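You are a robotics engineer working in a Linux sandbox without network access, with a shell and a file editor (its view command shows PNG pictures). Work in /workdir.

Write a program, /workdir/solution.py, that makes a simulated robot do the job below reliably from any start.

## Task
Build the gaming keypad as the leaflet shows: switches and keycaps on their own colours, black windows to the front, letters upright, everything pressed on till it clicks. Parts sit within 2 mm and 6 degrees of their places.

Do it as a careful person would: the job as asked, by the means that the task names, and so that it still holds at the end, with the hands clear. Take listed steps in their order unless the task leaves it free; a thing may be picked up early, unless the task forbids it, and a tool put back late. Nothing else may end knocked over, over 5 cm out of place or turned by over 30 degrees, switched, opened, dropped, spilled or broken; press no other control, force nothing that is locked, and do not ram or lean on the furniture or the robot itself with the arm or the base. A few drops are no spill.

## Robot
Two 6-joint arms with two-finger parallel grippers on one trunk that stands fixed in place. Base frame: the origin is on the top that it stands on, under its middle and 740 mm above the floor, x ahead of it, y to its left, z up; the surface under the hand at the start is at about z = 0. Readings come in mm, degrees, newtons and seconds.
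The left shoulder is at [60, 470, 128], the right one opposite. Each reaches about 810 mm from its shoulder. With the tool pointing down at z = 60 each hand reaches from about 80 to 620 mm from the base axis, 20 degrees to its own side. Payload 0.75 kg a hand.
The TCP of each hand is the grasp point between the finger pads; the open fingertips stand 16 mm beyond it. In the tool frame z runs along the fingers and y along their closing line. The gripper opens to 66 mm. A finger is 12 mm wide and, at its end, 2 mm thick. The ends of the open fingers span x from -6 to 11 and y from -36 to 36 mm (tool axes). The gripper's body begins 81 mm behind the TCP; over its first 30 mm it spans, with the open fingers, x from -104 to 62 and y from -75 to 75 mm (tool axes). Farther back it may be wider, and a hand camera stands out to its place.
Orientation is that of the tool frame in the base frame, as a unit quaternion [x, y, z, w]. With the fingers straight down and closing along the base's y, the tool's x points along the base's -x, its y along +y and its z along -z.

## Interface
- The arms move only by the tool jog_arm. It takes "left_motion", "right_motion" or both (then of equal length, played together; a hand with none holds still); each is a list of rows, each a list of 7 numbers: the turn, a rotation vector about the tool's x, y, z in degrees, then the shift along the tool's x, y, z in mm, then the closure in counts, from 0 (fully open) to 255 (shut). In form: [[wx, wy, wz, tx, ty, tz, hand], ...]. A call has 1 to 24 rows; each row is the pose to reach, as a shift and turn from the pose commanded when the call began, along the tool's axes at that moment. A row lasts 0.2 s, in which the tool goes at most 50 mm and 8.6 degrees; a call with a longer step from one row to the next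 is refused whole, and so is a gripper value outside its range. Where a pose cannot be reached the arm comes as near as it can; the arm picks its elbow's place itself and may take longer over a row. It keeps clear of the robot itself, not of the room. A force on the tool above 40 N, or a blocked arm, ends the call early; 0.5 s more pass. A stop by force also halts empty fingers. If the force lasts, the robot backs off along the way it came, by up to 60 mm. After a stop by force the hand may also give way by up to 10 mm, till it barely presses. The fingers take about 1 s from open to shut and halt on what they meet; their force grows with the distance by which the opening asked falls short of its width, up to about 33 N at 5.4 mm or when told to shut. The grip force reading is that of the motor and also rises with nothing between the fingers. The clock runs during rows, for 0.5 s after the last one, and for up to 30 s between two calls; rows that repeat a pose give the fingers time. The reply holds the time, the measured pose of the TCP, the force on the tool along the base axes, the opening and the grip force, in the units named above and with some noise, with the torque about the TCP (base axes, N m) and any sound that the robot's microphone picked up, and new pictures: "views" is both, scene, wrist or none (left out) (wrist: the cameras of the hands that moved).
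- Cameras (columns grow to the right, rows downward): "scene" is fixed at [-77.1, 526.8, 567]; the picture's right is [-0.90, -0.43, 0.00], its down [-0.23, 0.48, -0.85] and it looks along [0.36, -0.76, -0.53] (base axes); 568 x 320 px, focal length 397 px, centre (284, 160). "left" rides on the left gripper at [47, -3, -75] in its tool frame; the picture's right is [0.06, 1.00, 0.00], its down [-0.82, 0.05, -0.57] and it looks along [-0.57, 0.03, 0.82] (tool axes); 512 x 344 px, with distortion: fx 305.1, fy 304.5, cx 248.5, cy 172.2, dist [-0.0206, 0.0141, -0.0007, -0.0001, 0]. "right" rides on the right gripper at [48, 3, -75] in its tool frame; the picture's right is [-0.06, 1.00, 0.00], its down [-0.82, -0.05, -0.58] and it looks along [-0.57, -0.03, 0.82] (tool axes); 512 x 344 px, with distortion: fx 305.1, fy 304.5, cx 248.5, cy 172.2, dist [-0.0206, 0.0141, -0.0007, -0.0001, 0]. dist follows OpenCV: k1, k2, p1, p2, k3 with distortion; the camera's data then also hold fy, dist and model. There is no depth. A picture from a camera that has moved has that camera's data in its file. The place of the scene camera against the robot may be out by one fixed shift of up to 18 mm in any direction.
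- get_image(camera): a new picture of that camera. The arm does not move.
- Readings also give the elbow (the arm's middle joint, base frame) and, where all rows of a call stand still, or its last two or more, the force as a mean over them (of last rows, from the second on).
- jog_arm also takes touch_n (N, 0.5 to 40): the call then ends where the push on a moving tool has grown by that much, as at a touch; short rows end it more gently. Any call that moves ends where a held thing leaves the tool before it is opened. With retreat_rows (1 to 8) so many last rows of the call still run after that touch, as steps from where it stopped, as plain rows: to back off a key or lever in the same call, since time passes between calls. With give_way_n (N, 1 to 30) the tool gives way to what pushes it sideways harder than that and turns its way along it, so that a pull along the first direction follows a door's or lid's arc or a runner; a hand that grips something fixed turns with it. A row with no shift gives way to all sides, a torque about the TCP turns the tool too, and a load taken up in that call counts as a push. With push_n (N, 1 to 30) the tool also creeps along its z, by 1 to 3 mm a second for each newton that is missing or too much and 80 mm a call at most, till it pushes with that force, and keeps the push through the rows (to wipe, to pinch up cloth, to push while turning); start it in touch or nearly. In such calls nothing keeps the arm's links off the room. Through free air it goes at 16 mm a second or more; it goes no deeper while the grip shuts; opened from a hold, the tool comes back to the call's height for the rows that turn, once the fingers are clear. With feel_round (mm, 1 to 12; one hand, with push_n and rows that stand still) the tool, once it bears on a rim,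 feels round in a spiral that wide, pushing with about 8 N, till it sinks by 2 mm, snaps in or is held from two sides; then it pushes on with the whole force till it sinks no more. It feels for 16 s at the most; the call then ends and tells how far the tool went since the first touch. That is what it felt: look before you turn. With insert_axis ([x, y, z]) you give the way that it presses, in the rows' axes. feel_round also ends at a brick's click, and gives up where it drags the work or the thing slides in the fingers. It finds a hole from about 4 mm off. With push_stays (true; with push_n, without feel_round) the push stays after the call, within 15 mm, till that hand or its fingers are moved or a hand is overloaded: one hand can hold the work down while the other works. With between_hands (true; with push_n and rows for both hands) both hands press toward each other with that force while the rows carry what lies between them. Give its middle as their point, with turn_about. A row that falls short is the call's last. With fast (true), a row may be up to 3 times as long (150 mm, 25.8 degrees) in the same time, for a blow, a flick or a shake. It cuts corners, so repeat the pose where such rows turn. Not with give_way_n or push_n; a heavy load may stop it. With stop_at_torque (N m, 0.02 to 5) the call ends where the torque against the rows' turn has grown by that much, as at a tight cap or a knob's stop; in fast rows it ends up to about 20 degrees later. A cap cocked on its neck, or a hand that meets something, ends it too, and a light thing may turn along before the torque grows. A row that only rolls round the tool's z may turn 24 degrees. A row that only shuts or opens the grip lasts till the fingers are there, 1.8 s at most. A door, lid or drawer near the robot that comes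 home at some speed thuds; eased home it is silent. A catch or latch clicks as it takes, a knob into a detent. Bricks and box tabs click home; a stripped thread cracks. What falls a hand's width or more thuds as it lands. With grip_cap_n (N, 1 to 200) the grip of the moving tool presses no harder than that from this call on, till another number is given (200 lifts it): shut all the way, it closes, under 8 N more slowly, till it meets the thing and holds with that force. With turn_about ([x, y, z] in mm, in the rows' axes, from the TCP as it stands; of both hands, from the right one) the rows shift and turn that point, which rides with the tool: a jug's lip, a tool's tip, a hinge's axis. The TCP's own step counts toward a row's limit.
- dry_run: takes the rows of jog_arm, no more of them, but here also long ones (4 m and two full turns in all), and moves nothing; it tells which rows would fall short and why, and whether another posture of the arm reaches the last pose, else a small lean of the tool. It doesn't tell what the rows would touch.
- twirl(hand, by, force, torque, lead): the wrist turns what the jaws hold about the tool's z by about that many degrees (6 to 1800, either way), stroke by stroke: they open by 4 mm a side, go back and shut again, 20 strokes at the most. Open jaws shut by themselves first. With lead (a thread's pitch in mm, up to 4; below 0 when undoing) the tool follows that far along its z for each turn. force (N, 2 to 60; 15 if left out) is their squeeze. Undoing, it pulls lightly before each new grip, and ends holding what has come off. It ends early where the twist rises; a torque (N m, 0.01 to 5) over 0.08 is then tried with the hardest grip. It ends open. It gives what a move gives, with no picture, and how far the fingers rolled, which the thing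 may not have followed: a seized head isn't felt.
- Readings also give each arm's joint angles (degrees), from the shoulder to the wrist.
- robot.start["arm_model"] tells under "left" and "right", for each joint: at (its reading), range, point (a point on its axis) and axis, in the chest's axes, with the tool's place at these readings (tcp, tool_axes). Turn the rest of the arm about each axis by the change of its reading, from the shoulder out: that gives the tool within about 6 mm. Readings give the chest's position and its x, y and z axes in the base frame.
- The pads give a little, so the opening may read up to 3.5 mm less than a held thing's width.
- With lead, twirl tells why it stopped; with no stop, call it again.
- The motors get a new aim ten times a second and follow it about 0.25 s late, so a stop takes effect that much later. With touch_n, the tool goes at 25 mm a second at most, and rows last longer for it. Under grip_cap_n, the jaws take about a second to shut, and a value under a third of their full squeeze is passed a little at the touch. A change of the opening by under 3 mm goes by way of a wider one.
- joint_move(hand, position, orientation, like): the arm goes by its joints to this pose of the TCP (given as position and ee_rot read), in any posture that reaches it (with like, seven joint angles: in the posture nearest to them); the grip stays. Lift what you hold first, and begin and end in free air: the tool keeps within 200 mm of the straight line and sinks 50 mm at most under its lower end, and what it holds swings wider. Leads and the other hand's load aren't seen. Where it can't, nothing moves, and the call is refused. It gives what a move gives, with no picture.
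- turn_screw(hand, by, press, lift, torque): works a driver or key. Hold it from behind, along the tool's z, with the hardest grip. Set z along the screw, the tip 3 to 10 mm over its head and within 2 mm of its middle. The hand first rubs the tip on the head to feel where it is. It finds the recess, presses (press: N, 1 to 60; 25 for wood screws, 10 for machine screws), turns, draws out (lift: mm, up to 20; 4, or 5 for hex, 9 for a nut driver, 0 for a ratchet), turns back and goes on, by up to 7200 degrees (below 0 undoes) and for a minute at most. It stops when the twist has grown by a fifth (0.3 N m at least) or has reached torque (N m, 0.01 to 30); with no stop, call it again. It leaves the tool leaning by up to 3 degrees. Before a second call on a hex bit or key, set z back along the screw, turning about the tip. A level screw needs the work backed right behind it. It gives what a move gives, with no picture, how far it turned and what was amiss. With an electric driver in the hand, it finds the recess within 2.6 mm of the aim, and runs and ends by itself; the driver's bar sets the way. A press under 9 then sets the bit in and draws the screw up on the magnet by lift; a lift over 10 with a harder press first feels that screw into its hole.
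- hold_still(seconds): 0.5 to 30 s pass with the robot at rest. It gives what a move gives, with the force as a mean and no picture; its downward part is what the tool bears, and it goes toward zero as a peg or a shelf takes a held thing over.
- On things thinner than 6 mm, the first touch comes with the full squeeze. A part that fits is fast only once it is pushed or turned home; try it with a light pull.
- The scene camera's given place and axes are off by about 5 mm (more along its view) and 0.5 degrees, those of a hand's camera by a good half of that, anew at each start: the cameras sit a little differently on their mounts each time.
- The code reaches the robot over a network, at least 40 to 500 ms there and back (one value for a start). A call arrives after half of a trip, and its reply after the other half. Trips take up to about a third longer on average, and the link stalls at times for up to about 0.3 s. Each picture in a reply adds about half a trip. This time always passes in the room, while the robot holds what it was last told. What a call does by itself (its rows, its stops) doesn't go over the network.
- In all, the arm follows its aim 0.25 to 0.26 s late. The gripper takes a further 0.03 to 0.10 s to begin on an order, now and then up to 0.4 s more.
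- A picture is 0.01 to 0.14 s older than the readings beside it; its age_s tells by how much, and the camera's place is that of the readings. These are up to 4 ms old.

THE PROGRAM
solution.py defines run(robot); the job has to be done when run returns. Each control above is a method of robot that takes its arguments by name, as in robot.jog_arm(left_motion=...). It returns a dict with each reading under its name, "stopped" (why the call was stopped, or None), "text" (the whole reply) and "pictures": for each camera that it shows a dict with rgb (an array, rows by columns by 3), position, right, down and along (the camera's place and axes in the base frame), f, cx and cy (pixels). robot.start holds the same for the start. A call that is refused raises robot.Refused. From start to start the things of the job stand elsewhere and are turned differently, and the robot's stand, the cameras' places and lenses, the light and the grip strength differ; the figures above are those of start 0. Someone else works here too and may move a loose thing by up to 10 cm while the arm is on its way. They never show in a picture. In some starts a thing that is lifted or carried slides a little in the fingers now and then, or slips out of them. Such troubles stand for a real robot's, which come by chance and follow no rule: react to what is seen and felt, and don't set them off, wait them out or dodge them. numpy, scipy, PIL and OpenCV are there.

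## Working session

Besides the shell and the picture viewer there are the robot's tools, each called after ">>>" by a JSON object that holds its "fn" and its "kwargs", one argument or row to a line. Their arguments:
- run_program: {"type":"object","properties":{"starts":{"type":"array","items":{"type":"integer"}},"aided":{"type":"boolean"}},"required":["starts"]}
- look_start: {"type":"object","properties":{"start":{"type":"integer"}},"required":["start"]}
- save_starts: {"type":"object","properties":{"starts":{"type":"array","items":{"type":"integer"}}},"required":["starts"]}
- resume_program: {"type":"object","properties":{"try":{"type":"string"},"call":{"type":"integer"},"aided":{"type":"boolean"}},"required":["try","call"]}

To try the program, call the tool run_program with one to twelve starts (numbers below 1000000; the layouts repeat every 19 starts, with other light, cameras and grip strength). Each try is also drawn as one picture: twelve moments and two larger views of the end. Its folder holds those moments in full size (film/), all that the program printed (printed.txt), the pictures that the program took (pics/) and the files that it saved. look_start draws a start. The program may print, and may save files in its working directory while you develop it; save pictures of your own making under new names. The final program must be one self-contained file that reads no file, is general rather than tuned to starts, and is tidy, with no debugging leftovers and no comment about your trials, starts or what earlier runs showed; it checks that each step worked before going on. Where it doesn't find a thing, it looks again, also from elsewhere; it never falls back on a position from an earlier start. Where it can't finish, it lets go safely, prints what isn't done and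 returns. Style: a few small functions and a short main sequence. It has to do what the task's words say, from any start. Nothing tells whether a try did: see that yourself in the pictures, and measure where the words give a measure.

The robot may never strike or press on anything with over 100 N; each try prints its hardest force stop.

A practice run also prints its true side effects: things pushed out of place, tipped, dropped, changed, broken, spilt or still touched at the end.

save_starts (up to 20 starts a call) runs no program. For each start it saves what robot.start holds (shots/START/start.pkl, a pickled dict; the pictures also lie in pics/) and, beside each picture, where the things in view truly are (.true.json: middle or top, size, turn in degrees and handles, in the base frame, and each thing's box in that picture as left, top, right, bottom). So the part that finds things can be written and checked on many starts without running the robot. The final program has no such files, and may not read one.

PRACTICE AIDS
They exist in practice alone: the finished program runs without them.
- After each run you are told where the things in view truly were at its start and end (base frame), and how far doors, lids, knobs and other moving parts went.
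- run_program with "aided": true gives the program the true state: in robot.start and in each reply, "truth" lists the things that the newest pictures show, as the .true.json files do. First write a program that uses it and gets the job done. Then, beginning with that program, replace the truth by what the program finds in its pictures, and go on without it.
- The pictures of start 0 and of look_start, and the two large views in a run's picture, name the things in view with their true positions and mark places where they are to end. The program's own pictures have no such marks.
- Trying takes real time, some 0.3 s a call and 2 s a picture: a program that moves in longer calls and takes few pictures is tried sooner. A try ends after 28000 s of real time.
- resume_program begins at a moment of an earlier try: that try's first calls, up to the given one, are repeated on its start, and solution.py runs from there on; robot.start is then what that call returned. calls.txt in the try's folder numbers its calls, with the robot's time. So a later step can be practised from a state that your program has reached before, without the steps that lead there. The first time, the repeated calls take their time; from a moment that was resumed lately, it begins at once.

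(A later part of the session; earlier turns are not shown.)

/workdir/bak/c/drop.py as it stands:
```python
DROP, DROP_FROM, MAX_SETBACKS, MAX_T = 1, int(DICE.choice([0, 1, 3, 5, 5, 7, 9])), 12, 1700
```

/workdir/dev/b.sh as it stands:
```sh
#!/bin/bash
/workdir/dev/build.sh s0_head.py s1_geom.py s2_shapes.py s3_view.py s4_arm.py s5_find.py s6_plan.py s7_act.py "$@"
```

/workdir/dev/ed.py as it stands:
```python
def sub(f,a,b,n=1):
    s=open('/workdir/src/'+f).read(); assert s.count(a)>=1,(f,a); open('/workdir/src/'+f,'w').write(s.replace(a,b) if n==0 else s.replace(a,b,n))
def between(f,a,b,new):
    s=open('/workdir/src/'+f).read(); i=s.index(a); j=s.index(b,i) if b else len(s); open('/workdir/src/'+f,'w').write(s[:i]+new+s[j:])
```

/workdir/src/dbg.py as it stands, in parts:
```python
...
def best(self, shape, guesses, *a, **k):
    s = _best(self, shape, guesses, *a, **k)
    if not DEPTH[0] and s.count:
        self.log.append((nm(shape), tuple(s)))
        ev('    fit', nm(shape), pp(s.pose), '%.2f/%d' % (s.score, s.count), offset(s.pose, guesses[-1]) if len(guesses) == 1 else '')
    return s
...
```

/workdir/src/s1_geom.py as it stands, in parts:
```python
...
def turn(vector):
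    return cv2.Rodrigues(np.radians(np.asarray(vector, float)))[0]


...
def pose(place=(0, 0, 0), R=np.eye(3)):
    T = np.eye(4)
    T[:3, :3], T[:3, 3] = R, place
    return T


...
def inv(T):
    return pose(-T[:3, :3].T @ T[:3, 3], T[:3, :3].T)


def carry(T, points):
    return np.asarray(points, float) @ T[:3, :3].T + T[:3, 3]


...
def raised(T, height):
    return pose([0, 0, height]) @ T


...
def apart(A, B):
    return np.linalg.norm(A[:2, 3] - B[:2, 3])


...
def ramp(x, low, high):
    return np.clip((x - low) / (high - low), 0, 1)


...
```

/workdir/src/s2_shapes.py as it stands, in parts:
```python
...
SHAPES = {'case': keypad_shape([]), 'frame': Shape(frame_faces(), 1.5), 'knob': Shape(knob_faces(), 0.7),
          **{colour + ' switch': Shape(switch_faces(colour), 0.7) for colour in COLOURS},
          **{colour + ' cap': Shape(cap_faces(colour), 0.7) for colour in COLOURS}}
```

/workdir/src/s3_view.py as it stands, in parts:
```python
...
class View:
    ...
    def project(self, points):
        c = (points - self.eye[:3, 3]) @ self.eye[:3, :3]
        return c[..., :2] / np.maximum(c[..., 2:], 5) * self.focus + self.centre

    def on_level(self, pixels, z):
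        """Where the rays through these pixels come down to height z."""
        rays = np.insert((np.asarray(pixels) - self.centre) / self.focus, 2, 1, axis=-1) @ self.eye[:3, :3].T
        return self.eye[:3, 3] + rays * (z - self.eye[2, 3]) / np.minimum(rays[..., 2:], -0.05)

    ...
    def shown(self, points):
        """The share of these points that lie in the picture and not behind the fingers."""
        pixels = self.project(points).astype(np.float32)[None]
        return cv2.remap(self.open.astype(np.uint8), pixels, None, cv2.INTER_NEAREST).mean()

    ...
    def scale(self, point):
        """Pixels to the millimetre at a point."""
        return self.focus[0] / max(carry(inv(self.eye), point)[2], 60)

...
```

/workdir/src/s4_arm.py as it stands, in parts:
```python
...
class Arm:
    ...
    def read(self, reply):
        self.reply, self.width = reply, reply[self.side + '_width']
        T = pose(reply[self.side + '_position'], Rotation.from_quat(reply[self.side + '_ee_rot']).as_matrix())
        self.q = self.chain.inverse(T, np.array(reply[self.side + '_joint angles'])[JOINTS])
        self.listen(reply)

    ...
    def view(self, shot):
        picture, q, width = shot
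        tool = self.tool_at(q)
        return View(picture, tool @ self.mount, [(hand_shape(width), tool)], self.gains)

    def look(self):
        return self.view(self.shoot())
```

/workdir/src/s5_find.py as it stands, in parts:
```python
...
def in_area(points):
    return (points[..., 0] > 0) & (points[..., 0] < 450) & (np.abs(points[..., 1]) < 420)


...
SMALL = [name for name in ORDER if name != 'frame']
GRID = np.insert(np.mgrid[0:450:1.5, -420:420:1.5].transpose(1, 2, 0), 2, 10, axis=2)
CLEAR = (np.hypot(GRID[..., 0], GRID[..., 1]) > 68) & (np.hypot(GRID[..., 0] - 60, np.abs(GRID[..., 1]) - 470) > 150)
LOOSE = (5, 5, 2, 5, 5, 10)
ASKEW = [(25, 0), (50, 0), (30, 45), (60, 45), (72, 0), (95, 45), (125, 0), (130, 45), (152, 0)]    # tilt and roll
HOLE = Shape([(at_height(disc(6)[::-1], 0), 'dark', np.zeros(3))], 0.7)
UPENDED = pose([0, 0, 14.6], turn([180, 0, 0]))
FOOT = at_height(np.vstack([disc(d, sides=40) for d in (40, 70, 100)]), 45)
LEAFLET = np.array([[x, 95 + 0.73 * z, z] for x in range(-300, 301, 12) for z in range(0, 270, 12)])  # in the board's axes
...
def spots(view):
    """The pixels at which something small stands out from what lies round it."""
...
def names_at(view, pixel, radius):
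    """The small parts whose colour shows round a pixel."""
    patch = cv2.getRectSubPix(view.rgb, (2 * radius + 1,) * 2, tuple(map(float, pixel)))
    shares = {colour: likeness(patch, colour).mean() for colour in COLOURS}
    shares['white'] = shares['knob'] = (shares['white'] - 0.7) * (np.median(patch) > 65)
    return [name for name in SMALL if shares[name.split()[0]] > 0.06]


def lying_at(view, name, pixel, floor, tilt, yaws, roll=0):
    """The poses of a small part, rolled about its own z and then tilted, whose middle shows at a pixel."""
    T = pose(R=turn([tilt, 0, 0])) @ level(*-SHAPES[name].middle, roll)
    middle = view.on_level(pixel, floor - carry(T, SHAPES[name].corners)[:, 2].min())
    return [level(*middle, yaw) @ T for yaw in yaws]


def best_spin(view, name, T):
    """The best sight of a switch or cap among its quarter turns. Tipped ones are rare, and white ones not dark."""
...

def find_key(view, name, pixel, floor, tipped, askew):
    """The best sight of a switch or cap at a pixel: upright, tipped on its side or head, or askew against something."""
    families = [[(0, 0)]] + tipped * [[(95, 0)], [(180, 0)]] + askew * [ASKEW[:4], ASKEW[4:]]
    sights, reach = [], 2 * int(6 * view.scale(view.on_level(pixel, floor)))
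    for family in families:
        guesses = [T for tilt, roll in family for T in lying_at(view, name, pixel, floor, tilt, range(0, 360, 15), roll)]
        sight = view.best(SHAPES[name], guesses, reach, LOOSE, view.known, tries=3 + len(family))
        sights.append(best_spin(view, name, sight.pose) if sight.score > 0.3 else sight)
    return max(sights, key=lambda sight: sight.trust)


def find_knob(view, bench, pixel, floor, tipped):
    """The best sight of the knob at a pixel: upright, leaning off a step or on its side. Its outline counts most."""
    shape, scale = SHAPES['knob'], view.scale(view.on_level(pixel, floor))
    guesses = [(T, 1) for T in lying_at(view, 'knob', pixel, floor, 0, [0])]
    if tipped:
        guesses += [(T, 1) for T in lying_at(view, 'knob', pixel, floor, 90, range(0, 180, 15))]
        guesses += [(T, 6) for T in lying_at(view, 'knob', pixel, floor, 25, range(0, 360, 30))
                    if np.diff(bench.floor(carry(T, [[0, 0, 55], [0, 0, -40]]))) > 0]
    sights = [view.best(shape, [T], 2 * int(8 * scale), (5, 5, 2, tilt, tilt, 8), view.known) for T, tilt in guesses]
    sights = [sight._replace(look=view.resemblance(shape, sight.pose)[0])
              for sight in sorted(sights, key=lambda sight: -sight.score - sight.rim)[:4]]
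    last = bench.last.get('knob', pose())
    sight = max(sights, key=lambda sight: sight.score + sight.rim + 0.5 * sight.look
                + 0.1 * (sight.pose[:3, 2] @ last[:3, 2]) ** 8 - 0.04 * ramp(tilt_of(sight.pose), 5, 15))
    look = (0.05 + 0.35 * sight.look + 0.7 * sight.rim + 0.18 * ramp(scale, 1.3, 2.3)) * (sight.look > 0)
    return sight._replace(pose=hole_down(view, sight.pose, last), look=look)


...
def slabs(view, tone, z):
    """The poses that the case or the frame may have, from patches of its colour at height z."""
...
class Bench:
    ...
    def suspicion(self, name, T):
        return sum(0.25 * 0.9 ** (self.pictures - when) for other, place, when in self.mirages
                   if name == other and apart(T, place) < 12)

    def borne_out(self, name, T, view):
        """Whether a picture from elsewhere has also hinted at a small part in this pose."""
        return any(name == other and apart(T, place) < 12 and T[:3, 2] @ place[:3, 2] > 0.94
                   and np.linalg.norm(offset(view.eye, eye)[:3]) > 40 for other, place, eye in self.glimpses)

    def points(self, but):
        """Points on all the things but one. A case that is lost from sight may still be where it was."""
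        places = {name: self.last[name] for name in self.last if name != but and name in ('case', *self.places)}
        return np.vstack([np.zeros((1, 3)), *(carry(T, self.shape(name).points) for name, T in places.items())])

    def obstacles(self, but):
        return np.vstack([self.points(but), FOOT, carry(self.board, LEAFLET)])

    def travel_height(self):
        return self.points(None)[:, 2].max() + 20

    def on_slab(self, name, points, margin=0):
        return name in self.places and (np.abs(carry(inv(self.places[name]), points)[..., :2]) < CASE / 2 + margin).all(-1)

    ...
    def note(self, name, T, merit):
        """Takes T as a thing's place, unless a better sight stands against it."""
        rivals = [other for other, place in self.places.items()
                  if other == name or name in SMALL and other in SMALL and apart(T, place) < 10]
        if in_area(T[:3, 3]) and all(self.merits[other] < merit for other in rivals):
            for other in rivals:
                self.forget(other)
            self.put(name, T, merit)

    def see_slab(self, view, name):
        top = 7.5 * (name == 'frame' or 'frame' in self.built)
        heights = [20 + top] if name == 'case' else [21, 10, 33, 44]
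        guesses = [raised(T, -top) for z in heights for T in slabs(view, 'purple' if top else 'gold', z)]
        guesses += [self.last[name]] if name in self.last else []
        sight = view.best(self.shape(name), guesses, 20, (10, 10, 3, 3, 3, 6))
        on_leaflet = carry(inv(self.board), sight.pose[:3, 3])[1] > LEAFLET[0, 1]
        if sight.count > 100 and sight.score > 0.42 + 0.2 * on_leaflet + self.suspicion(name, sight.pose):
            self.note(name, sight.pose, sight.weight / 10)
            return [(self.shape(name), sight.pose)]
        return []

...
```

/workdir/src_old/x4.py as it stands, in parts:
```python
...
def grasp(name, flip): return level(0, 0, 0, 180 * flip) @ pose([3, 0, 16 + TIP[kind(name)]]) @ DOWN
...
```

```bash
cd /workdir; cat src/s7*.py; cat src/dbg.py src/drop.py
```

```text
# ---------------------------------------------------------------- the steps

FIRM = (2, 0.4, 0.03, 0.03, 0.03, 1)    # how far a load may be from where it was, along and about the tool's axes
SLIDING = (1.5, 0.4, 1, 1, 2.5, 1)
FLAT = (3, 3, 0.03, 0.03, 0.03, 3)      # the same for a thing on a floor that has been felt, in base axes


def survey(arms, height):
    """Looks the table over with both hands' cameras. Returns what lies where."""
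    shots = {arm: [] for arm in arms}
    for arm, (inner, outer) in zip(arms, [(90, 280), (-10, -200)]):
        for x, y, yaw in ((160, inner, 0), (160, outer, 0), (290, outer, 180), (290, inner, 180)):
            arm.set_out(level(x, y, height, yaw) @ DOWN, 130)
            shots[arm].append(arm.shoot())
        arm.mount = find_mount(arm, shots[arm])
        arm.gains = arm.gains * white_balance([arm.view(shot) for shot in shots[arm]])
    bench = Bench(find_board(shots))
    for arm in arms:
        for shot in shots[arm]:
            bench.observe(arm.view(shot))
    for name in ('case', *ORDER):
        with suppress(Setback):
            locate(arms, bench, name)
    return bench


def get_bearings(arms):
    for height in (190, 230, 165, 210):
        try:
            return survey(arms, height)
        except Setback as why:
            print('looking round:', why)


def locate(arms, bench, name):
    """Looks for a thing until its place is known."""
    if name in bench.places:
        return
    for arm, T in lookouts(arms, bench, name):
        arm.set_out(T, 85)
        bench.observe(arm.look(), name)
        if name in bench.places:
            return
    raise Setback(f'the {name} is not to be seen')


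def approach(arms, bench, name, whim):
    """Brings a hand over a thing and makes sure of it from close by. Returns how to grip it."""
    grasp = choose_grasp(arms, bench, name, whim)
    for _ in range(4):
        grasp.arm.set_out(grasp.tool @ pose([0, 0, -32 if name in SMALL else -55]), bench.travel_height())
        bench.forget(name)
        bench.observe(grasp.arm.look(), name)
        if name not in bench.places:
            bench.doubt(name)
            raise Setback(f'the {name} is not where it was seen')
        begun, grasp = grasp, choose_grasp(arms, bench, name, whim, grasp)
        if alike(grasp, begun):
            return grasp
    raise Setback(f'the {name} looks different each time')


def feel_floor(arm, tool, floor):
    """Touches down with the open fingertips. Returns the height of the floor as this arm has it, or None."""
    low = raised(tool, floor - fingertips(tool, arm.width)[:, 2].min())
    arm.go(raised(low, 14), raised(low, 4), pace=7)
    touched = arm.touch_down(16)
    arm.bear(2)
    felt = arm.lowest(arm.q)
    return felt if touched and abs(felt - floor) < 4.5 else None


def pick_up(arms, bench, name, whim):
    """Grips a thing and lifts it. Returns the arm, and whether the thing can go straight on to its seat."""
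    _, arm, T, tool, opening, direct = approach(arms, bench, name, whim)
    hold, felt = inv(T) @ tool, None
    arm.grip(opening)
    if name in SMALL and stands_free(bench, T, tool, opening):
        felt = feel_floor(arm, tool, bench.floor(T[:3, 3]))
    else:
        arm.creep(tool, (2, 2, 2))
    if felt is not None:
        T = level(*T[:2, 3], felt - SHAPES[name].corners[:, 2].min(), yaw_of(T))
    view = arm.look()
    T, score, *_ = view.best(bench.shape(name), [T], 20, (3, 3, 1, 0.5, 0.5, 2) if felt is None else FLAT)
    if score < 0.35:
        bench.doubt(name)
        raise Setback(f'the {name} is not between the fingers')
    if (np.abs(carry(inv(T @ hold), arm.tool[:3, 3])) > [1.8, 1.8, 1.2]).any():
        arm.creep(T @ hold, (1.5, 1.5, 0.8))
    if name in SMALL and name != 'knob':
        T = T @ level(0, 0, 0, 90 * round(yaw_of(inv(T) @ best_spin(view, name, T).pose) / 90))
    take(arm, bench, name, T, opening)
    return arm, direct and name != 'case' and (felt is not None or name == 'frame') and sits_well(name, inv(arm.held))


def take(arm, bench, name, T, opening):
    """Shuts the fingers on a thing that stands at T, sees how it sits in them, and lifts it."""
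    arm.bear(0)
    arm.grip(0)
    hold = inv(T) @ arm.tool
    span, rough = span_of(name, hold), name in SMALL and slant_of(name, hold) > 2.5
    T = pose(-arm.tool[:3, 1] * middle_of(name, inv(hold))[1]) @ T
    sight = arm.look().best(bench.shape(name), [T], 12, FIRM if name in SMALL else SLIDING, axes=arm.tool[:3, :3])
    if not 7 < arm.width < span + 2.5 or not rough and (sight.score < 0.35 or arm.width < 0.5 * span):
        width = arm.width
        arm.grip(opening)
        bench.doubt(name)
        raise Setback(f'the fingers closed to {width} mm and do not hold the {name}')
    arm.load, arm.held = name, inv(arm.tool) @ (T if sight.score < 0.35 else sight.pose)
    bench.last[name] = bench.forget(name)
    arm.go(raised(arm.tool, 25), pace=12)


def see_load(arm, bench, view):
    """Finds how the load sits in the fingers. Its depth and lean stay as they were felt, unless it has slid."""
    for spread in (FIRM, SLIDING)[arm.load not in SMALL:]:
        sight = view.best(bench.shape(arm.load), [arm.carried], 16, spread, axes=arm.tool[:3, :3])
        if sight.score > 0.4 and np.linalg.norm(offset(sight.pose, arm.carried)[:3]) < 0.8:
            break
    if sight.score < 0.35:
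        raise Setback(f'the {arm.load} is not seen in the fingers')
    arm.held = inv(arm.tool) @ sight.pose


def see_keypad(view, bench, shape, reach):
    """Finds the keypad, which stands level near where it was."""
    T = levelled(bench.places['case'])
    return view.best(shape, [raised(T, bench.site[2, 3] - T[2, 3])], reach, (4, 4, 2, 0.7, 0.7, 2))


def sight_seat(arm, bench, reach):
    """Finds the load and the keypad in one picture."""
    view = arm.look()
    see_load(arm, bench, view)
    view.cover.insert(0, (SHAPES[arm.load], arm.carried))
    sight = see_keypad(view, bench, bench.keypad, reach)
    if sight.score < 0.3 or sight.count < 60:
        bench.forget('case')
        raise Setback('the case is not where it was')
    bench.put('case', sight.pose, 2)


def over_seat(arm, bench, height, shift=0):
    """The tool's pose that has the load this high over its seat."""
    return bench.places['case'] @ pose([shift, 0, height]) @ seat_of(arm.load) @ inv(arm.held)


def line_up(arm, bench, shift):
    """Brings the load just over its seat, to a fraction of a millimetre."""
    clear = kind_of(arm.load).clear
    for attempt in range(5):
        if not sits_well(arm.load, inv(arm.held)):
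            raise Setback(f'the {arm.load} sits badly in the fingers')
        arm.creep(over_seat(arm, bench, clear, shift), (0.45, 0.45, 1.5))
        sight_seat(arm, bench, 8)
        miss = offset(bench.places['case'] @ pose([shift, 0, clear]) @ seat_of(arm.load), arm.carried)
        if np.hypot(*miss[:2]) < 0.6 + 0.1 * attempt and np.abs(miss[3:]).max() < 2 + 0.3 * attempt:
            return clear - miss[2]
    raise Setback(f'the {arm.load} does not line up')


def press_on(arm, bench):
    """Presses the load on to its seat until it clicks, and lets go."""
    name = arm.load
    arm.travel(over_seat(arm, bench, kind_of(name).clear + 22), bench.travel_height(), 25)
    sight_seat(arm, bench, 30)
    for attempt, shift in enumerate((0, 0, 1, -1)):
        height = line_up(arm, bench, shift)
        arm.clicked = False
        arm.go(pose(bench.places['case'][:3, 2] * (1.5 - height)) @ arm.tool, pace=2.5)
        for force in (5, 9, 14):
            if not arm.clicked:
                arm.bear(force + 2.5 * attempt)
        arm.bear(2)
        if not arm.clicked:
            arm.back_off(height + 3)
        if arm.clicked:
            bench.last[name] = arm.carried
            let_go(arm)
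            if not arm.clicked:
                raise Setback(f'the {name} has come off again')
            return
    raise Setback(f'the {name} does not click')


def confirm(arms, bench, arm, name):
    """Counts a part as built once a picture shows it on its seat: from where the hand is, or from elsewhere."""
    keypad = keypad_shape([*bench.built, name])
    for arm, T in [(arm, None), *islice(lookouts(arms, bench, name), 3)]:
        if T is not None:
            arm.set_out(T, 85)
        view = arm.look()
        seat = see_keypad(view, bench, keypad, 20).pose @ seat_of(name)
        if view.fit(SHAPES[name], seat, (0.5, 0.5, 0.5, 1, 1, 1), reaches=(3, 2)).score > 0.3:
            return bench.add(name)
    raise Setback(f'the {name} does not show on its seat')


def let_go(arm):
    arm.load = None
    arm.grip(arm.width + 11)
    arm.back_off(30)


def set_down(arms, bench, arm):
    """Stands the load on a free spot."""
    name = arm.load
    bench.last[name] = arm.carried
    if name != 'case':
        with suppress(Setback):
            locate(arms, bench, 'case')
    tool = choose_shelf(arms, bench, arm)
    arm.travel(raised(tool, 14), bench.travel_height(), 25)
    arm.go(raised(tool, -5), pace=3)
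    arm.bear(0)
    bench.put(name, arm.carried)
    if tilt_of(arm.carried) > 12:
        bench.forget(name)
    let_go(arm)


def recover(arms, bench, arm):
    """Leaves a hand empty and clear of all things."""
    for _ in range(3):
        try:
            if arm.load and arm.width < 4:
                bench.last[arm.load], arm.load = arm.carried, None
            arm.rise(bench.travel_height())
            return arm.load and set_down(arms, bench, arm)
        except Setback as why:
            print('clearing the hand:', why)
    if arm.load:
        with suppress(Setback):
            arm.touch_down(150)
            let_go(arm)


def mount(arms, bench, name):
    """Puts one part on the keypad, by way of whatever it takes. Returns whether it is on."""
    setbacks = 0
    for attempt in range(20):
        try:
            locate(arms, bench, 'case')
            locate(arms, bench, name)
            whim = 15 * max(0, setbacks - 1, attempt - 6)
            arm, ready = pick_up(arms, bench, name if well_placed(arms, bench) else 'case', whim)
            if ready:
                press_on(arm, bench)
                confirm(arms, bench, arm, name)
                return True
            set_down(arms, bench, arm)
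        except Setback as why:
            print(f'{name}: {why}')
            setbacks += 1
            for arm in arms:
                recover(arms, bench, arm)
    return False


def run(robot):
    left, right = arms = Arm(robot, 'left'), Arm(robot, 'right')
    left.other, right.other = right, left
    bench, missing = get_bearings(arms), list(ORDER)
    while bench and missing and mount(arms, bench, missing[0]):
        del missing[0]
    for arm in arms:
        with suppress(Setback):
            arm.park()
    print('not done: ' + ', '.join(missing) if missing else 'the keypad is built')


# ---- development hooks
import pickle, time, traceback, zlib
np.set_printoptions(precision=1, suppress=True, linewidth=220)
LOG, SHOTS, EVENTS, NOW, STATE = [], [], [], [0.0], {}
def ev(*a):
    EVENTS.append('%6.1f ' % NOW[0] + ' '.join(str(x) for x in a))
def pp(T): return '[%.1f %.1f %.1f y%.1f t%.1f]' % (*T[:3, 3], yaw_of(T), tilt_of(T))
def nm(shape): return next((n for n, s in SHAPES.items() if s is shape), 'keypad')
def wrap(owner, name, after=None, before=None):
    f = getattr(owner, name) if owner else globals()[name]
    def g(*a, **k):
        if before: before(*a, **k)
        out = f(*a, **k)
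        if after: after(out, *a, **k)
        return out
    setattr(owner, name, g) if owner else globals().__setitem__(name, g)
def _read(out, self, reply):
    NOW[0] = reply['t']
    if NOW[0] > MAX_T: raise KeyboardInterrupt('too long')
    LOG.append(dict(side=self.side, q=self.q, leads=self.leads.copy(), r={k: v for k, v in reply.items() if k not in ('pictures', 'arm_model', 'text', 'truth')}))
    if reply.get('stopped') or reply.get('heard'): ev('!', self.side, reply.get('stopped'), reply.get('heard'))
    if 'out of reach' in reply.get('text', ''): ev('!', reply['text'][reply['text'].index('out of reach'):][:150].split('\n')[0])
wrap(Arm, 'read', _read)
wrap(Arm, 'play', lambda out, self, *a: LOG[-1].update(aim=self.aim))
def _shoot(out, self):
    b = STATE.get('bench')
    SHOTS.append(dict(side=self.side, shot=out, t=NOW[0], call=len(LOG) - 2 + len(SHOTS) + 1, load=self.load, held=self.held.copy(), tool=self.tool, mount=self.mount, gains=self.gains, fits=[],
                      bench=b and dict(board=b.board, places=dict(b.places), last=dict(b.last), built=list(b.built), merits=dict(b.merits))))
    ev('#%d' % (len(SHOTS) - 1), 'call', SHOTS[-1]['call'], self.side, pp(self.tool @ DOWN), 'w', self.width)
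wrap(Arm, 'shoot', _shoot)
def _view(out, self, shot):
    s = next(s for s in SHOTS if s['shot'] is shot); s.update(tool=self.tool_at(shot[1]), mount=self.mount, gains=self.gains); out.log = s['fits']
wrap(Arm, 'view', _view)
DEPTH = [0]
_best = View.best
def best(self, shape, guesses, *a, **k):
    s = _best(self, shape, guesses, *a, **k)
    if not DEPTH[0] and s.count:
        self.log.append((nm(shape), tuple(s)))
        ev('    fit', nm(shape), pp(s.pose), '%.2f/%d' % (s.score, s.count), offset(s.pose, guesses[-1]) if len(guesses) == 1 else '')
    return s
View.best = best
def _recog(fn, label):
    f = globals()[fn]
    def g(view, *a):
        DEPTH[0] += 1; s = f(view, *a); DEPTH[0] -= 1
        name = label or a[0]
        if s.trust > 0.7 and not DEPTH[0]:
            view.log.append((name, tuple(s)))
            if STATE.get('bench'): ev('    ' + fn, name, pp(s.pose), 'trust %.2f score %.2f' % (s.trust, s.score))
        return s
    globals()[fn] = g
_recog('find_key', None); _recog('find_knob', 'knob'); _recog('best_spin', None)
wrap(None, 'feel_floor', lambda o, arm, tool, floor: ev('  felt', o is not None, 'floor', floor, 'calls', len(LOG) - STATE['n'], 'tips %.1f' % fingertips(arm.tool, arm.width)[:, 2].min(), LOG[-2]['r'][arm.side + '_wrist_force']), lambda *a: STATE.update(n=len(LOG)))
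wrap(None, 'take', lambda o, arm, bench, *a: ev('    took', min((offset(inv(arm.held), hold_for(arm.load, s)) for s in (0, 180)), key=lambda v: abs(v[3:]).max())))
def _home(arm):
    if arm.clicked and arm.load and HOME:
        b = STATE['bench']; keep = b.places.get('case'), arm.held
        try: ev('  home'); sight_seat(arm, b, 12)
        except Setback as why: ev('  home', why)
        b.put('case', keep[0], 2); arm.held = keep[1]; arm.clicked = True
HOME, MAX_SETBACKS, MAX_T = False, 14, 2200
wrap(None, 'let_go', None, _home)
wrap(None, 'set_down', None, lambda arms, bench, arm: setattr(arm, 'clicked', False))
def _bear(b, arms, height):
    STATE['bench'] = b
    ev('board', pp(b.board), [a.error for a in arms])
    for n, T in b.places.items(): ev('   ', n, pp(T), '%.2f' % b.merits[n])
wrap(None, 'survey', _bear)
wrap(None, 'choose_grasp', lambda g, arms, bench, name, *a: ev('grasp', name, g.arm.side, pp(g.tool @ DOWN), 'cost %.0f open %.0f' % (g.cost, g.opening)))
wrap(None, 'choose_shelf', lambda T, arms, bench, arm: ev('shelf', arm.load, pp(T @ arm.held)))
wrap(None, 'mount', None, lambda arms, bench, name: ev('=====', name))
wrap(None, 'see_load', lambda o, arm, bench, view: ev('    held', min((offset(inv(arm.held), hold_for(arm.load, s)) for s in (0, 180)), key=lambda v: abs(v[3:]).max())))
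wrap(None, 'sight_seat', lambda o, arm, bench, reach: ev('    rel', offset(inv(bench.places['case']) @ arm.carried, seat_of(arm.load))))
wrap(Arm, 'creep', lambda o, self, goal, within: ev('  creep', carry(inv(goal), self.tool[:3, 3]), 'calls', len(LOG) - STATE['n']), lambda *a: STATE.update(n=len(LOG)))
wrap(Arm, 'bear', lambda o, self, f: ev('  bear', f, self.reply[self.side + '_wrist_force'], offset(inv(STATE['bench'].last['case']) @ self.carried, seat_of(self.load))[:3] if self.load in ORDER else ''))
wrap(Arm, 'grip', lambda o, self, w: ev('  grip %.1f' % w, self.width))
def _conf(o, arms, bench, arm, name):
    v = arm.view(SHOTS[-1]['shot']); DEPTH[0] += 1; T = see_keypad(v, bench, bench.keypad, 20).pose; DEPTH[0] -= 1
    k = ORDER.index(name)
    ss = [(n, v.fit(SHAPES[n], T @ seat_of(n), (0.5, 0.5, 0.5, 1, 1, 1), reaches=(3, 2))) for n in ORDER[k:k + 2]]
    ev('  confirm', *['%s %.2f/%d' % (n, s.score, s.count) for n, s in ss])
wrap(None, 'confirm', _conf)
DROPS, DICE = {}, np.random.default_rng()
def _drop(o, arm, bench, reach):
    name = arm.load
    if DROP and name not in DROPS and len(bench.built) >= DROP_FROM:
        DROPS[name] = 1
        if DICE.random() > DROP: return
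        small = name in SMALL; s = 1 if small else 0.25; mid = pose([0, 0, kind_of(name).middle])
        if DICE.random() < 0.45:
            T = over_seat(arm, bench, kind_of(name).clear + DICE.uniform(4, 22)) @ arm.held @ mid
            step = np.r_[DICE.normal(0, 2.5, 2), 0, DICE.uniform(-14, 14) * s, DICE.uniform(-14, 14) * s, DICE.uniform(-15, 15) * s]
        else:
            T = over_seat(arm, bench, 0) @ arm.held @ mid
            to = (bench.last[name][:2, 3] - T[:2, 3]) * DICE.uniform(0.05, 0.8)
            step = np.r_[to + DICE.normal(0, 6, 2), DICE.uniform(52, 70) - T[2, 3], DICE.uniform(-22, 22) * s, DICE.uniform(-22, 22) * s, DICE.uniform(-40, 40) * s]
            arm.go(raised(arm.tool, 15))
        arm.go(moved(T, step) @ inv(arm.held @ mid))
        ev('drop at', pp(arm.carried))
        bench.last[name], arm.load = arm.carried, None
        arm.grip(min(66, arm.width + 14))
        raise Setback('FORCED DROP')
DROP, DROP_FROM = 0, 0
wrap(None, 'sight_seat', _drop)
_print = print
def print(*a):
    ev('PRINT', *a); _print('%.0f' % NOW[0], *a)
    STATE['prints'] = STATE.get('prints', 0) + ('FORCED' not in str(a))
    if STATE['prints'] == MAX_SETBACKS: raise KeyboardInterrupt('too many setbacks')
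_run = run
def run(robot):
    t0 = time.process_time()
    try:
        _run(robot)
    except BaseException:
        _print(traceback.format_exc()[-200:])
    finally:
        _print('t %.0f cpu %.0f shots %d calls %d' % (NOW[0], time.process_time() - t0, len(SHOTS), len(LOG)))
        open('events.txt', 'w').write('\n'.join(EVENTS) + '\n')
        pickle.dump(dict(log=LOG, shots=SHOTS, start={k: v for k, v in robot.start.items() if k != 'pictures'}), open('log.pkl', 'wb'))
DROP, DROP_FROM, MAX_SETBACKS, MAX_T = 0.8, int(DICE.choice([0, 0, 0, 1, 2, 3, 5, 7, 9])), 9, 1500
```

```bash
cd /workdir; cat dev/ed.py; cat dev/reobs.py; cat dev/ev.sh; cat dev/build.sh; cat dev/regrasp.py; cat dev/p1.py; cat dev/fp.py; ls runs | tail -30
```

```text
def sub(f,a,b,n=1):
    s=open('/workdir/src/'+f).read(); assert s.count(a)>=1,(f,a); open('/workdir/src/'+f,'w').write(s.replace(a,b) if n==0 else s.replace(a,b,n))
def between(f,a,b,new):
    s=open('/workdir/src/'+f).read(); i=s.index(a); j=s.index(b,i) if b else len(s); open('/workdir/src/'+f,'w').write(s[:i]+new+s[j:])
# re-run observe on logged shots: reobs.py RUN:START name shots...
exec(open('/workdir/dev/show.py').read().split("if __name__")[0])
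def pp(T): return '[%.1f %.1f %.1f z(%.2f %.2f %.2f) r%.2f]' % (*T[:3, 3], *T[:3,2], min(abs(T[2,0]),abs(T[2,1])))
def bench_of(s):
    b=s['bench']; B=Bench(b['board'])
    for n in b['built']: B.built.append(n)
    B.keypad=keypad_shape(B.built); B.places=dict(b['places']); B.last=dict(b['last']); B.merits=dict(b['merits']); return B
FOUND=[]
def spy(fn):
    f=globals()[fn]
    def g(view,*a):
        s=f(view,*a); FOUND.append((a[0] if fn=='find_key' else 'knob',s)); return s
    globals()[fn]=g
spy('find_key'); spy('find_knob')
def reobs(s,name):
    v=getview(s); B=bench_of(s); B.forget(name); FOUND.clear(); t=time.process_time(); B.observe(v,name)
    return v,B,sorted([x for n,x in FOUND if n==name],key=lambda x:-x.trust),time.process_time()-t
if __name__=='__main__':
    D=load(sys.argv[1]); name=sys.argv[2].replace('_',' ')
    for k in map(int,sys.argv[3:]):
        v,B,ss,t=reobs(D['shots'][k],name)
        print(k,'%.1fs'%t,name in B.places,len(ss),*['%s %.2f/%.2f'%(pp(x.pose),x.look,x.score) for x in ss[:2]])
#!/bin/bash
# ev.sh RUN START t0 t1 name
awk -v a=$3 -v b=$4 '$1>=a && $1<=b' /workdir/runs/$(printf %03d $1)_start$2/events.txt | grep -v "fit keypad\|fit case\|  bear\|  grip\|  creep\|    rel\|    held" | awk -v n="$5" '!/find_k|fit frame/ || index($0,n)' | cut -c1-130 | sed 's/  */ /g; s/ call [0-9]*//; s/trust //; s/score //'
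#!/bin/bash
# usage: build.sh files...   (concatenates into solution.py)
cd /workdir/src; cat "$@" > /workdir/solution.py; python3 -m py_compile /workdir/solution.py && echo built
# regrasp.py RUN:START name shots : list candidate grasps after observing that shot
exec(open('/workdir/dev/reobs.py').read().split("\nif __name__")[0])
class Rb: pass
def arms_of(D):
    rb=Rb(); rb.start=D['start']; return [Arm(rb,k) for k in ('left','right')]
if __name__=='__main__':
    D=load(sys.argv[1]); name=sys.argv[2].replace('_',' '); arms=arms_of(D)
    for k in map(int,sys.argv[3:]):
        s=D['shots'][k]; B=bench_of(D['shots'][k+1]); B.site=B.places['case']; B.places[name]=B.last[name]
        others=B.obstacles(name); print(k,pp(B.places[name]))
        for cost,T,hold in square_holds(B,name):
            t,tool,op=fit_fingers(B,name,T,hold,others)
            if cost<120: print('  %.0f %.0f'%(cost,t),tool[:3,3],'yaw %.0f tilt %.0f'%(yaw_of(tool@DOWN),tilt_of(tool@DOWN)),[(a.reaches(tool),a.joints_for(tool)[[2,4,5]].round(),round(body_room(tool,a.body))) for a in arms[1:]], 'body %.0f'%body_room(tool,others))
# planner on the true layouts
exec(open('dev/lib.py').read())
class Rb: pass
REST = {'case': 16.5, 'frame': 7, 'knob': 0, 'switch': 5, 'cap': 0}
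def layout(s):
    th={}
    for f in glob.glob(f'shots/{s}/pics/*.true.json'):
        for t in json.load(open(f))['things']: th[short(t['name'])]=t
    f=th['frame']; b=th.get('small beige work board')
    B=Bench(level(*b['centre'][:2],0,b['yaw']) if b else level(*f['centre'][:2],0,f['yaw'])@pose([0,-44,0]))
    for n,t in th.items():
        k=n.split()[-1]
        if k in REST: B.put(n,level(*t['centre'][:2],max(t['foot_top_z'][0],0)+REST[k]-7*(k=='frame'),t['yaw']))
    if s==10: B.put('knob',level(368,-64,9.8,87)@pose(R=turn([90,0,0]))@pose([0,0,-7.3]))
    rb=Rb(); rb.start=pickle.load(open(f'shots/{s}/start.pkl','rb')); arms=[Arm(rb,k) for k in ('left','right')]
    return arms,B
def pp(T): return '[%.0f %.0f %.0f y%.0f t%.0f]' % (*T[:3, 3], yaw_of(T), tilt_of(T))
for s in map(int,sys.argv[1:]):
    arms,B=layout(s); out=[]; t0=time.time()
    for name in ORDER:
        for k in range(5):
            if name not in B.places: out.append('?'); B.add(name); break
            n=name if well_placed(arms,B) else 'case'
            g=choose_grasp(arms,B,n,0); a=g.arm; a.q=a.joints_for(g.tool); a.load=n; a.held=inv(g.tool)@g.part; a.width=span_of(n,pose()); B.forget(n)
            if g.direct and n!="case":
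                T=B.places['case']@seat_of(n)@inv(a.held); a.q=a.joints_for(T); B.add(n); out.append('%s%.0f'%(a.side[0],g.cost)); break
            T=choose_shelf(arms,B,a); a.q=a.joints_for(T); P=T@a.held; out.append(f'({n} {a.side[0]}{g.cost:.0f} {pp(P)})')
            B.put(n,level(*P[:2,3],P[2,3],yaw_of(P)) if tilt_of(P)<40 else P)
    print(s,' '.join(out),'%.0fs'%(time.time()-t0))
exec(open('/workdir/dev/reobs.py').read().rsplit('if __name__',1)[0])
import re
for run in sys.argv[1:]:
    D=load(run); r,st=run.split(':'); ev=open('/workdir/runs/%03d_start%s/events.txt'%(int(r),st)).read().split('\n'); out=[]
    for i,l in enumerate(ev):
        if ' confirm ' in l and 'knob 0' not in l.split('/')[0]:
            k=int(next(re.search(r'#(\d+)',x).group(1) for x in ev[i::-1] if '#' in x)); s=dict(D['shots'][k]); b=s['bench']=dict(s['bench'])
            b['built']=ORDER[:len(b['built'])+1]; name=ORDER[len(b['built'])]
            if name=='frame': continue
            b['last']=dict(b['last']); b['last'][name]=b['places']['case']@pose([0,0,5])@seat_of(name)
            v,B,ss,t=reobs(s,name); ss=[x for x in ss if B.on_slab('case',x.pose[:3,3],20)]
            out.append('%s#%d %.2f(%.0fs)'%(name[0]+name.split()[-1][0],k,ss[0].trust if ss else 0,t))
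    print(run,*out,flush=True)
022_start138
022_start143
022_start146
022_start147
022_start148
022_start149
022_start150
022_start151
023_start153
023_start155
023_start156
023_start158
023_start161
023_start165
023_start166
023_start167
023_start169
023_start170
024_start171
024_start172
024_start173
024_start174
024_start175
024_start176
024_start177
024_start178
024_start179
024_start180
024_start181
024_start182
```

```bash
cd /workdir; mkdir -p bak/d; cp src/*.py bak/d/; cat > /tmp/e1.py <<'EOF'
exec(open('/workdir/dev/ed.py').read())
f='s5_find.py'
sub(f,"GRID = np.insert(np.mgrid[0:450:1.5,","GRID = np.insert(np.mgrid[-69:450:1.5,")
sub(f,"ASKEW = [(25, 0), (50, 0), (30, 45), (60, 45), (72, 0), (95, 45), (125, 0), (130, 45), (152, 0)]    # tilt and roll\n",
"""UPRIGHT = [[(0, 0)]]    # groups of ways in which a switch or cap may lie, each way a tilt and a roll
TIPPED = [[(80, 0)], [(97, 0)], [(117, 0)], [(180, 0)]]
ASKEW = [[(25, 0), (50, 0), (30, 45), (60, 45)], [(95, 45), (130, 45), (140, 0), (158, 0)]]
LEANING = [pose(R=turn(tilt)) for tilt in ([25, 0, 0], [-25, 0, 0], [0, 12, 0], [0, -12, 0])]
""")
between(f,"def find_key(","def find_knob(",'''def find_key(view, name, guesses):
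    """The best sight of a switch or cap near any of these poses."""
    reach = 2 * int(6 * view.scale(guesses[0][:3, 3]))
    sight = view.best(SHAPES[name], guesses, reach, LOOSE, view.known, tries=3 + len(guesses) // 24)
    return best_spin(view, name, sight.pose) if sight.score > 0.3 else sight


''')
sub(f,'''    def points(self, but):
        """Points on all the things but one. A case that is lost from sight may still be where it was."""
        places = {name: self.last[name] for name in self.last if name != but and name in ('case', *self.places)}''',
'''    def points(self, *but):
        """Points on all the things but these. A case that is lost from sight may still be where it was."""
        places = {name: self.last[name] for name in self.last if name not in but and name in ('case', *self.places)}''')
sub(f,'''    def obstacles(self, but):
        return np.vstack([self.points(but), FOOT''','''    def obstacles(self, *but):
        return np.vstack([self.points(*but), FOOT''')
sub(f,"self.points(None)","self.points()")
sub(f,"if in_area(T[:3, 3]) and all(self.merits","if all(self.merits")
between(f,"    def see_slab(",None,'''    def see_slab(self, view, name, wanted, wary):
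        """Looks for the case or the frame. A frame that is wanted may also lean on something."""
        shape, top = self.shape(name), 7.5 * (name == 'frame' or 'frame' in self.built)
        heights = [20 + top] if name == 'case' else [21, 10, 33, 44]
        guesses = [raised(T, -top) for z in heights for T in slabs(view, 'purple' if top else 'gold', z)]
        sight = view.best(shape, guesses + [self.last[name]] if name in self.last else guesses, 20, (10, 10, 3, 3, 3, 6))
        if name == wanted == 'frame' and sight.score < 0.6:
            guesses = [T @ lean for T in guesses for lean in LEANING]
            sight = max(sight, view.best(shape, guesses, 20, (10, 10, 8, 8, 5, 6), tries=8), key=lambda one: one.weight)
        on_leaflet = carry(inv(self.board), sight.pose[:3, 3])[1] > LEAFLET[0, 1]
        if sight.count > 100 and sight.score > 0.42 + 0.2 * on_leaflet + wary * self.suspicion(name, sight.pose):
            self.note(name, sight.pose, sight.weight / 10)
            return [(shape, sight.pose)]
        return []

    def sights(self, view, name, pixel, point, keen):
        """How a small part may lie at a pixel. If keen, it may be tipped over, or askew against the keypad."""
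        floor = float(self.floor(point))
        if name == 'knob':
            return [find_knob(view, self, pixel, floor, keen)]
        crowded = any(self.on_slab(slab, point, 22) for slab in ('case', 'frame'))
        groups = [[T for tilt, roll in group for T in lying_at(view, name, pixel, floor, tilt, range(0, 360, 15), roll)]
                  for group in UPRIGHT + keen * (TIPPED + crowded * ASKEW)]
        if keen and name in self.last and apart(self.last[name], pose(point)) < 20:
            groups.append([self.last[name]])
        return [find_key(view, name, guesses) for guesses in groups]

    def see_small(self, view, pixel, wanted, wary):
        """Finds out what shows at a pixel. Only the wanted part is looked for on the keypad."""
        aloft = any(self.on_slab(name, view.on_level(pixel, 25), 3) for name in ('case', 'frame'))
        point = view.on_level(pixel, 25 if aloft else 10)
        names = [name for name in names_at(view, pixel, int(7 * view.scale(point))) if name not in self.built]
        if not names or aloft and wanted not in names:
            return []
        found = [(sight.trust + 0.17 * (name == wanted and self.borne_out(name, sight.pose, view)), name, sight)
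                 for name in names for sight in self.sights(view, name, pixel, point, name == wanted)]
        trust, name, sight = max(found, key=lambda one: one[0])
        if name == wanted and sight.trust > 0.62:
            self.glimpses.append((name, sight.pose, view.eye))
        if trust < 0.85 + wary * self.suspicion(name, sight.pose):
            return []
        self.note(name, sight.pose, trust + 0.15 * ramp(view.scale(point), 1.1, 2.3))
        return [(SHAPES[name], sight.pose)]

    def observe(self, view, wanted=None, wary=True):
        """Notes where the things in a picture are: all of them, or the wanted one and its neighbours."""
        self.pictures += 1
        self.merits = {name: 0.98 * merit for name, merit in self.merits.items()}
        hand, frame = view.cover, [] if 'frame' in self.built else self.see_slab(view, 'frame', wanted, wary)
        view.cover = frame + hand
        view.known, view.cover = self.see_slab(view, 'case', wanted, wary) + frame, hand
        pixels, seen = list(spots(view)), []
        if wanted in SMALL and wanted in self.last:
            middle = carry(self.last[wanted], [SHAPES[wanted].middle])
            pixels = list(view.project(middle))[:int(view.shown(middle))] + pixels
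        for pixel in pixels:
            near = wanted in self.places and carry(self.places[wanted], self.shape(wanted).corners)
            if near is False or np.linalg.norm(near - view.on_level(pixel, 10), axis=1).min() < 65:
                seen += self.see_small(view, pixel, wanted, wary)
        if seen and wanted in SMALL and wanted not in self.places:
            self.see_beside(view, seen, wanted, wary)

    def see_beside(self, view, seen, wanted, wary):
        """Looks for the wanted part right beside those that were seen, which stood out as one with it."""
        view.known += seen
        del view.ground
        for pixel in spots(view):
            if 11 < min(apart(pose(view.on_level(pixel, 10)), T) for _, T in seen) < 32:
                self.see_small(view, pixel, wanted, wary)


''')
sub('s7_act.py',"bench.observe(grasp.arm.look(), name)","bench.observe(grasp.arm.look(), name, wary=False)")
EOF
python3 /tmp/e1.py; dev/b.sh dbg.py; cat dev/show.py | head -30; cat dev/lib.py | head -30; for s in 172 175 176 179 180 173; do echo == $s; grep "PRINT" runs/024_start$s/events.txt | grep -v FORCED | cut -c1-110; done
```

```text
built
# usage: show.py run zoom radius name shot...   (overlay of logged fits, cropped round `name`)
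exec(open('/workdir/dev/lib.py').read())
def getview(s):
    p,q,w=s['shot']; return View(p,s['tool']@s['mount'],[(hand_shape(w),s['tool'])],s['gains'])
def shape_of(n,s): return keypad_shape(s['bench']['built']) if n=='keypad' else SHAPES[n]
if __name__=='__main__':
    D=load(sys.argv[1]); zoom=float(sys.argv[2]); r=int(sys.argv[3]); name=sys.argv[4].replace('_',' '); ims=[]
    for k in sys.argv[5:]:
        raw=k.endswith('r'); s=D['shots'][int(k.rstrip('r'))]; v=getview(s)
        fits=[(n,Sight(*t)) for n,t in s['fits']]
        mine=[f for n,f in fits if n==name]; best=max(mine,key=lambda f:f.trust) if mine else None
        items=[(shape_of(n,s),f.pose) for n,f in fits if n in('keypad','case','frame') and f.score>.4 and n!=name]+([(shape_of(name,s),best.pose)] if best else [])
        c=v.project(carry(best.pose,[0,0,4])) if best else (256,172)
        ims.append(overlay(v,[] if raw else items,zoom,(*c,r) if r else None,k+(' %.2f %.2f'%(best.look,best.score) if best else '')))
    mont(ims,max(1,int(1650//ims[0].shape[1])))
import glob, json, pickle, sys, time, os
for f in sorted(glob.glob('/workdir/src/s[0-9]*.py')): exec(compile(open(f).read(), f, 'exec'))
sys.path.insert(0,'/workdir/dev')
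from mont import mont
np.set_printoptions(precision=2, suppress=True, linewidth=220)
def short(n): return n.replace('key switch', 'switch').replace('keycap', 'cap').replace('keypad top ', '').replace('keypad case', 'case').replace('volume ', '')
def load(run):
    r,_,st=str(run).partition(':')
    return pickle.load(open(glob.glob('/workdir/runs/%03d_start%s/log.pkl'%(int(r),st or '*'))[0],'rb'))
def view_of(s): return View(s['picture'], s['eye'].copy(), [(hand_shape(s['width']), s['tool'])])
def overlay(view, items, zoom=2, roi=None, text=None, cover=True):
    im=cv2.resize(view.rgb.clip(0,255)[...,::-1].astype(np.uint8),None,fx=zoom,fy=zoom,interpolation=cv2.INTER_CUBIC)
    for n,(shape,T) in enumerate(items):
        keep=view.cover; view.cover=list(items[n+1:])+keep; uv=view.edges(shape,T,items[:n])[1]; view.cover=keep
        for p in (uv+.5)*zoom-.5: cv2.circle(im,tuple(int(v) for v in np.round(p*4)),3,(255,0,255),-1,cv2.LINE_AA,2)
    if roi is not None:
        x,y,r=roi; im=cv2.getRectSubPix(im,(int(2*r*zoom),int(2*r*zoom)),(float(x*zoom),float(y*zoom)))
    im=np.ascontiguousarray(im[::-1,::-1])
    if text: cv2.putText(im,text,(3,14),0,.45,(0,255,255),1)
    return im
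def mkview(x): return View(x[0],x[1]@x[2],[(hand_shape(x[3]),x[1])],x[4])
== 172
 560.6 PRINT green switch: the green switch is not where it was seen
 579.7 PRINT green switch: the green switch is not where it was seen
 603.7 PRINT green switch: the green switch is not where it was seen
 668.8 PRINT green switch: the green switch is not where it was seen
1037.5 PRINT white switch: the white switch is not where it was seen
1058.7 PRINT white switch: the white switch is not where it was seen
1303.7 PRINT red cap: no hand can reach the red cap
1309.2 PRINT red cap: no hand can reach the red cap
== 175
 554.9 PRINT blue switch: the blue switch is not where it was seen
 677.0 PRINT blue switch: the blue switch is not where it was seen
 730.6 PRINT blue switch: the blue switch is not where it was seen
 912.8 PRINT blue switch: the blue switch looks different each time
 956.6 PRINT blue switch: stopped in row 8 (right hand): the force on the tool passed its limit at 48 N (the r
 963.6 PRINT clearing the hand: stopped in row 3 (right hand): the force on the tool passed its limit at 45 N 
 969.9 PRINT clearing the hand: stopped in row 9 (right hand): the force on the tool passed its limit at 44 N 
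 978.2 PRINT clearing the hand: stopped in row 3 (right hand): the force on the tool passed its limit at 50 N 
1047.2 PRINT blue switch: the blue switch is not where it was seen
== 176
 325.0 PRINT green switch: the green switch is not where it was seen
 736.3 PRINT white switch: the white switch is not where it was seen
 804.8 PRINT white switch: the white switch is not where it was seen
 872.9 PRINT white switch: the white switch is not where it was seen
1022.2 PRINT white switch: the white switch is not where it was seen
1051.3 PRINT white switch: the white switch is not where it was seen
== 179
 166.6 PRINT red switch: stopped in row 17 (left hand): the held thing left the tool; the commanded pose is no
 765.7 PRINT blue switch: stopped in row 10 (right hand): the held thing left the tool; the commanded pose is 
 871.9 PRINT blue switch: the fingers closed to 14.5 mm and do not hold the blue switch
 891.1 PRINT blue switch: the blue switch is not where it was seen
 952.8 PRINT blue switch: the blue switch is not where it was seen
1016.2 PRINT blue switch: the blue switch is not where it was seen
1081.4 PRINT blue switch: the blue switch is not where it was seen
1149.2 PRINT blue switch: the blue switch is not where it was seen
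1220.8 PRINT blue switch: the blue switch is not where it was seen
== 180
 240.7 PRINT green switch: stopped in row 2 (left hand): the held thing left the tool; the commanded pose is n
 648.5 PRINT blue switch: the blue switch is not where it was seen
 684.2 PRINT blue switch: the blue switch is not where it was seen
 766.3 PRINT blue switch: the blue switch is not where it was seen
 896.1 PRINT blue switch: the blue switch is not where it was seen
 925.0 PRINT blue switch: the fingers closed to 14.2 mm and do not hold the blue switch
 939.9 PRINT blue switch: the blue switch is not where it was seen
1231.7 PRINT white switch: stopped in row 4 (left hand): the held thing left the tool; the commanded pose is n
== 173
1166.1 PRINT frame: the frame is not where it was seen
1242.5 PRINT frame: the frame is not where it was seen
1319.9 PRINT frame: the frame is not where it was seen
1397.6 PRINT frame: the frame is not where it was seen
1475.7 PRINT frame: the frame is not where it was seen
```

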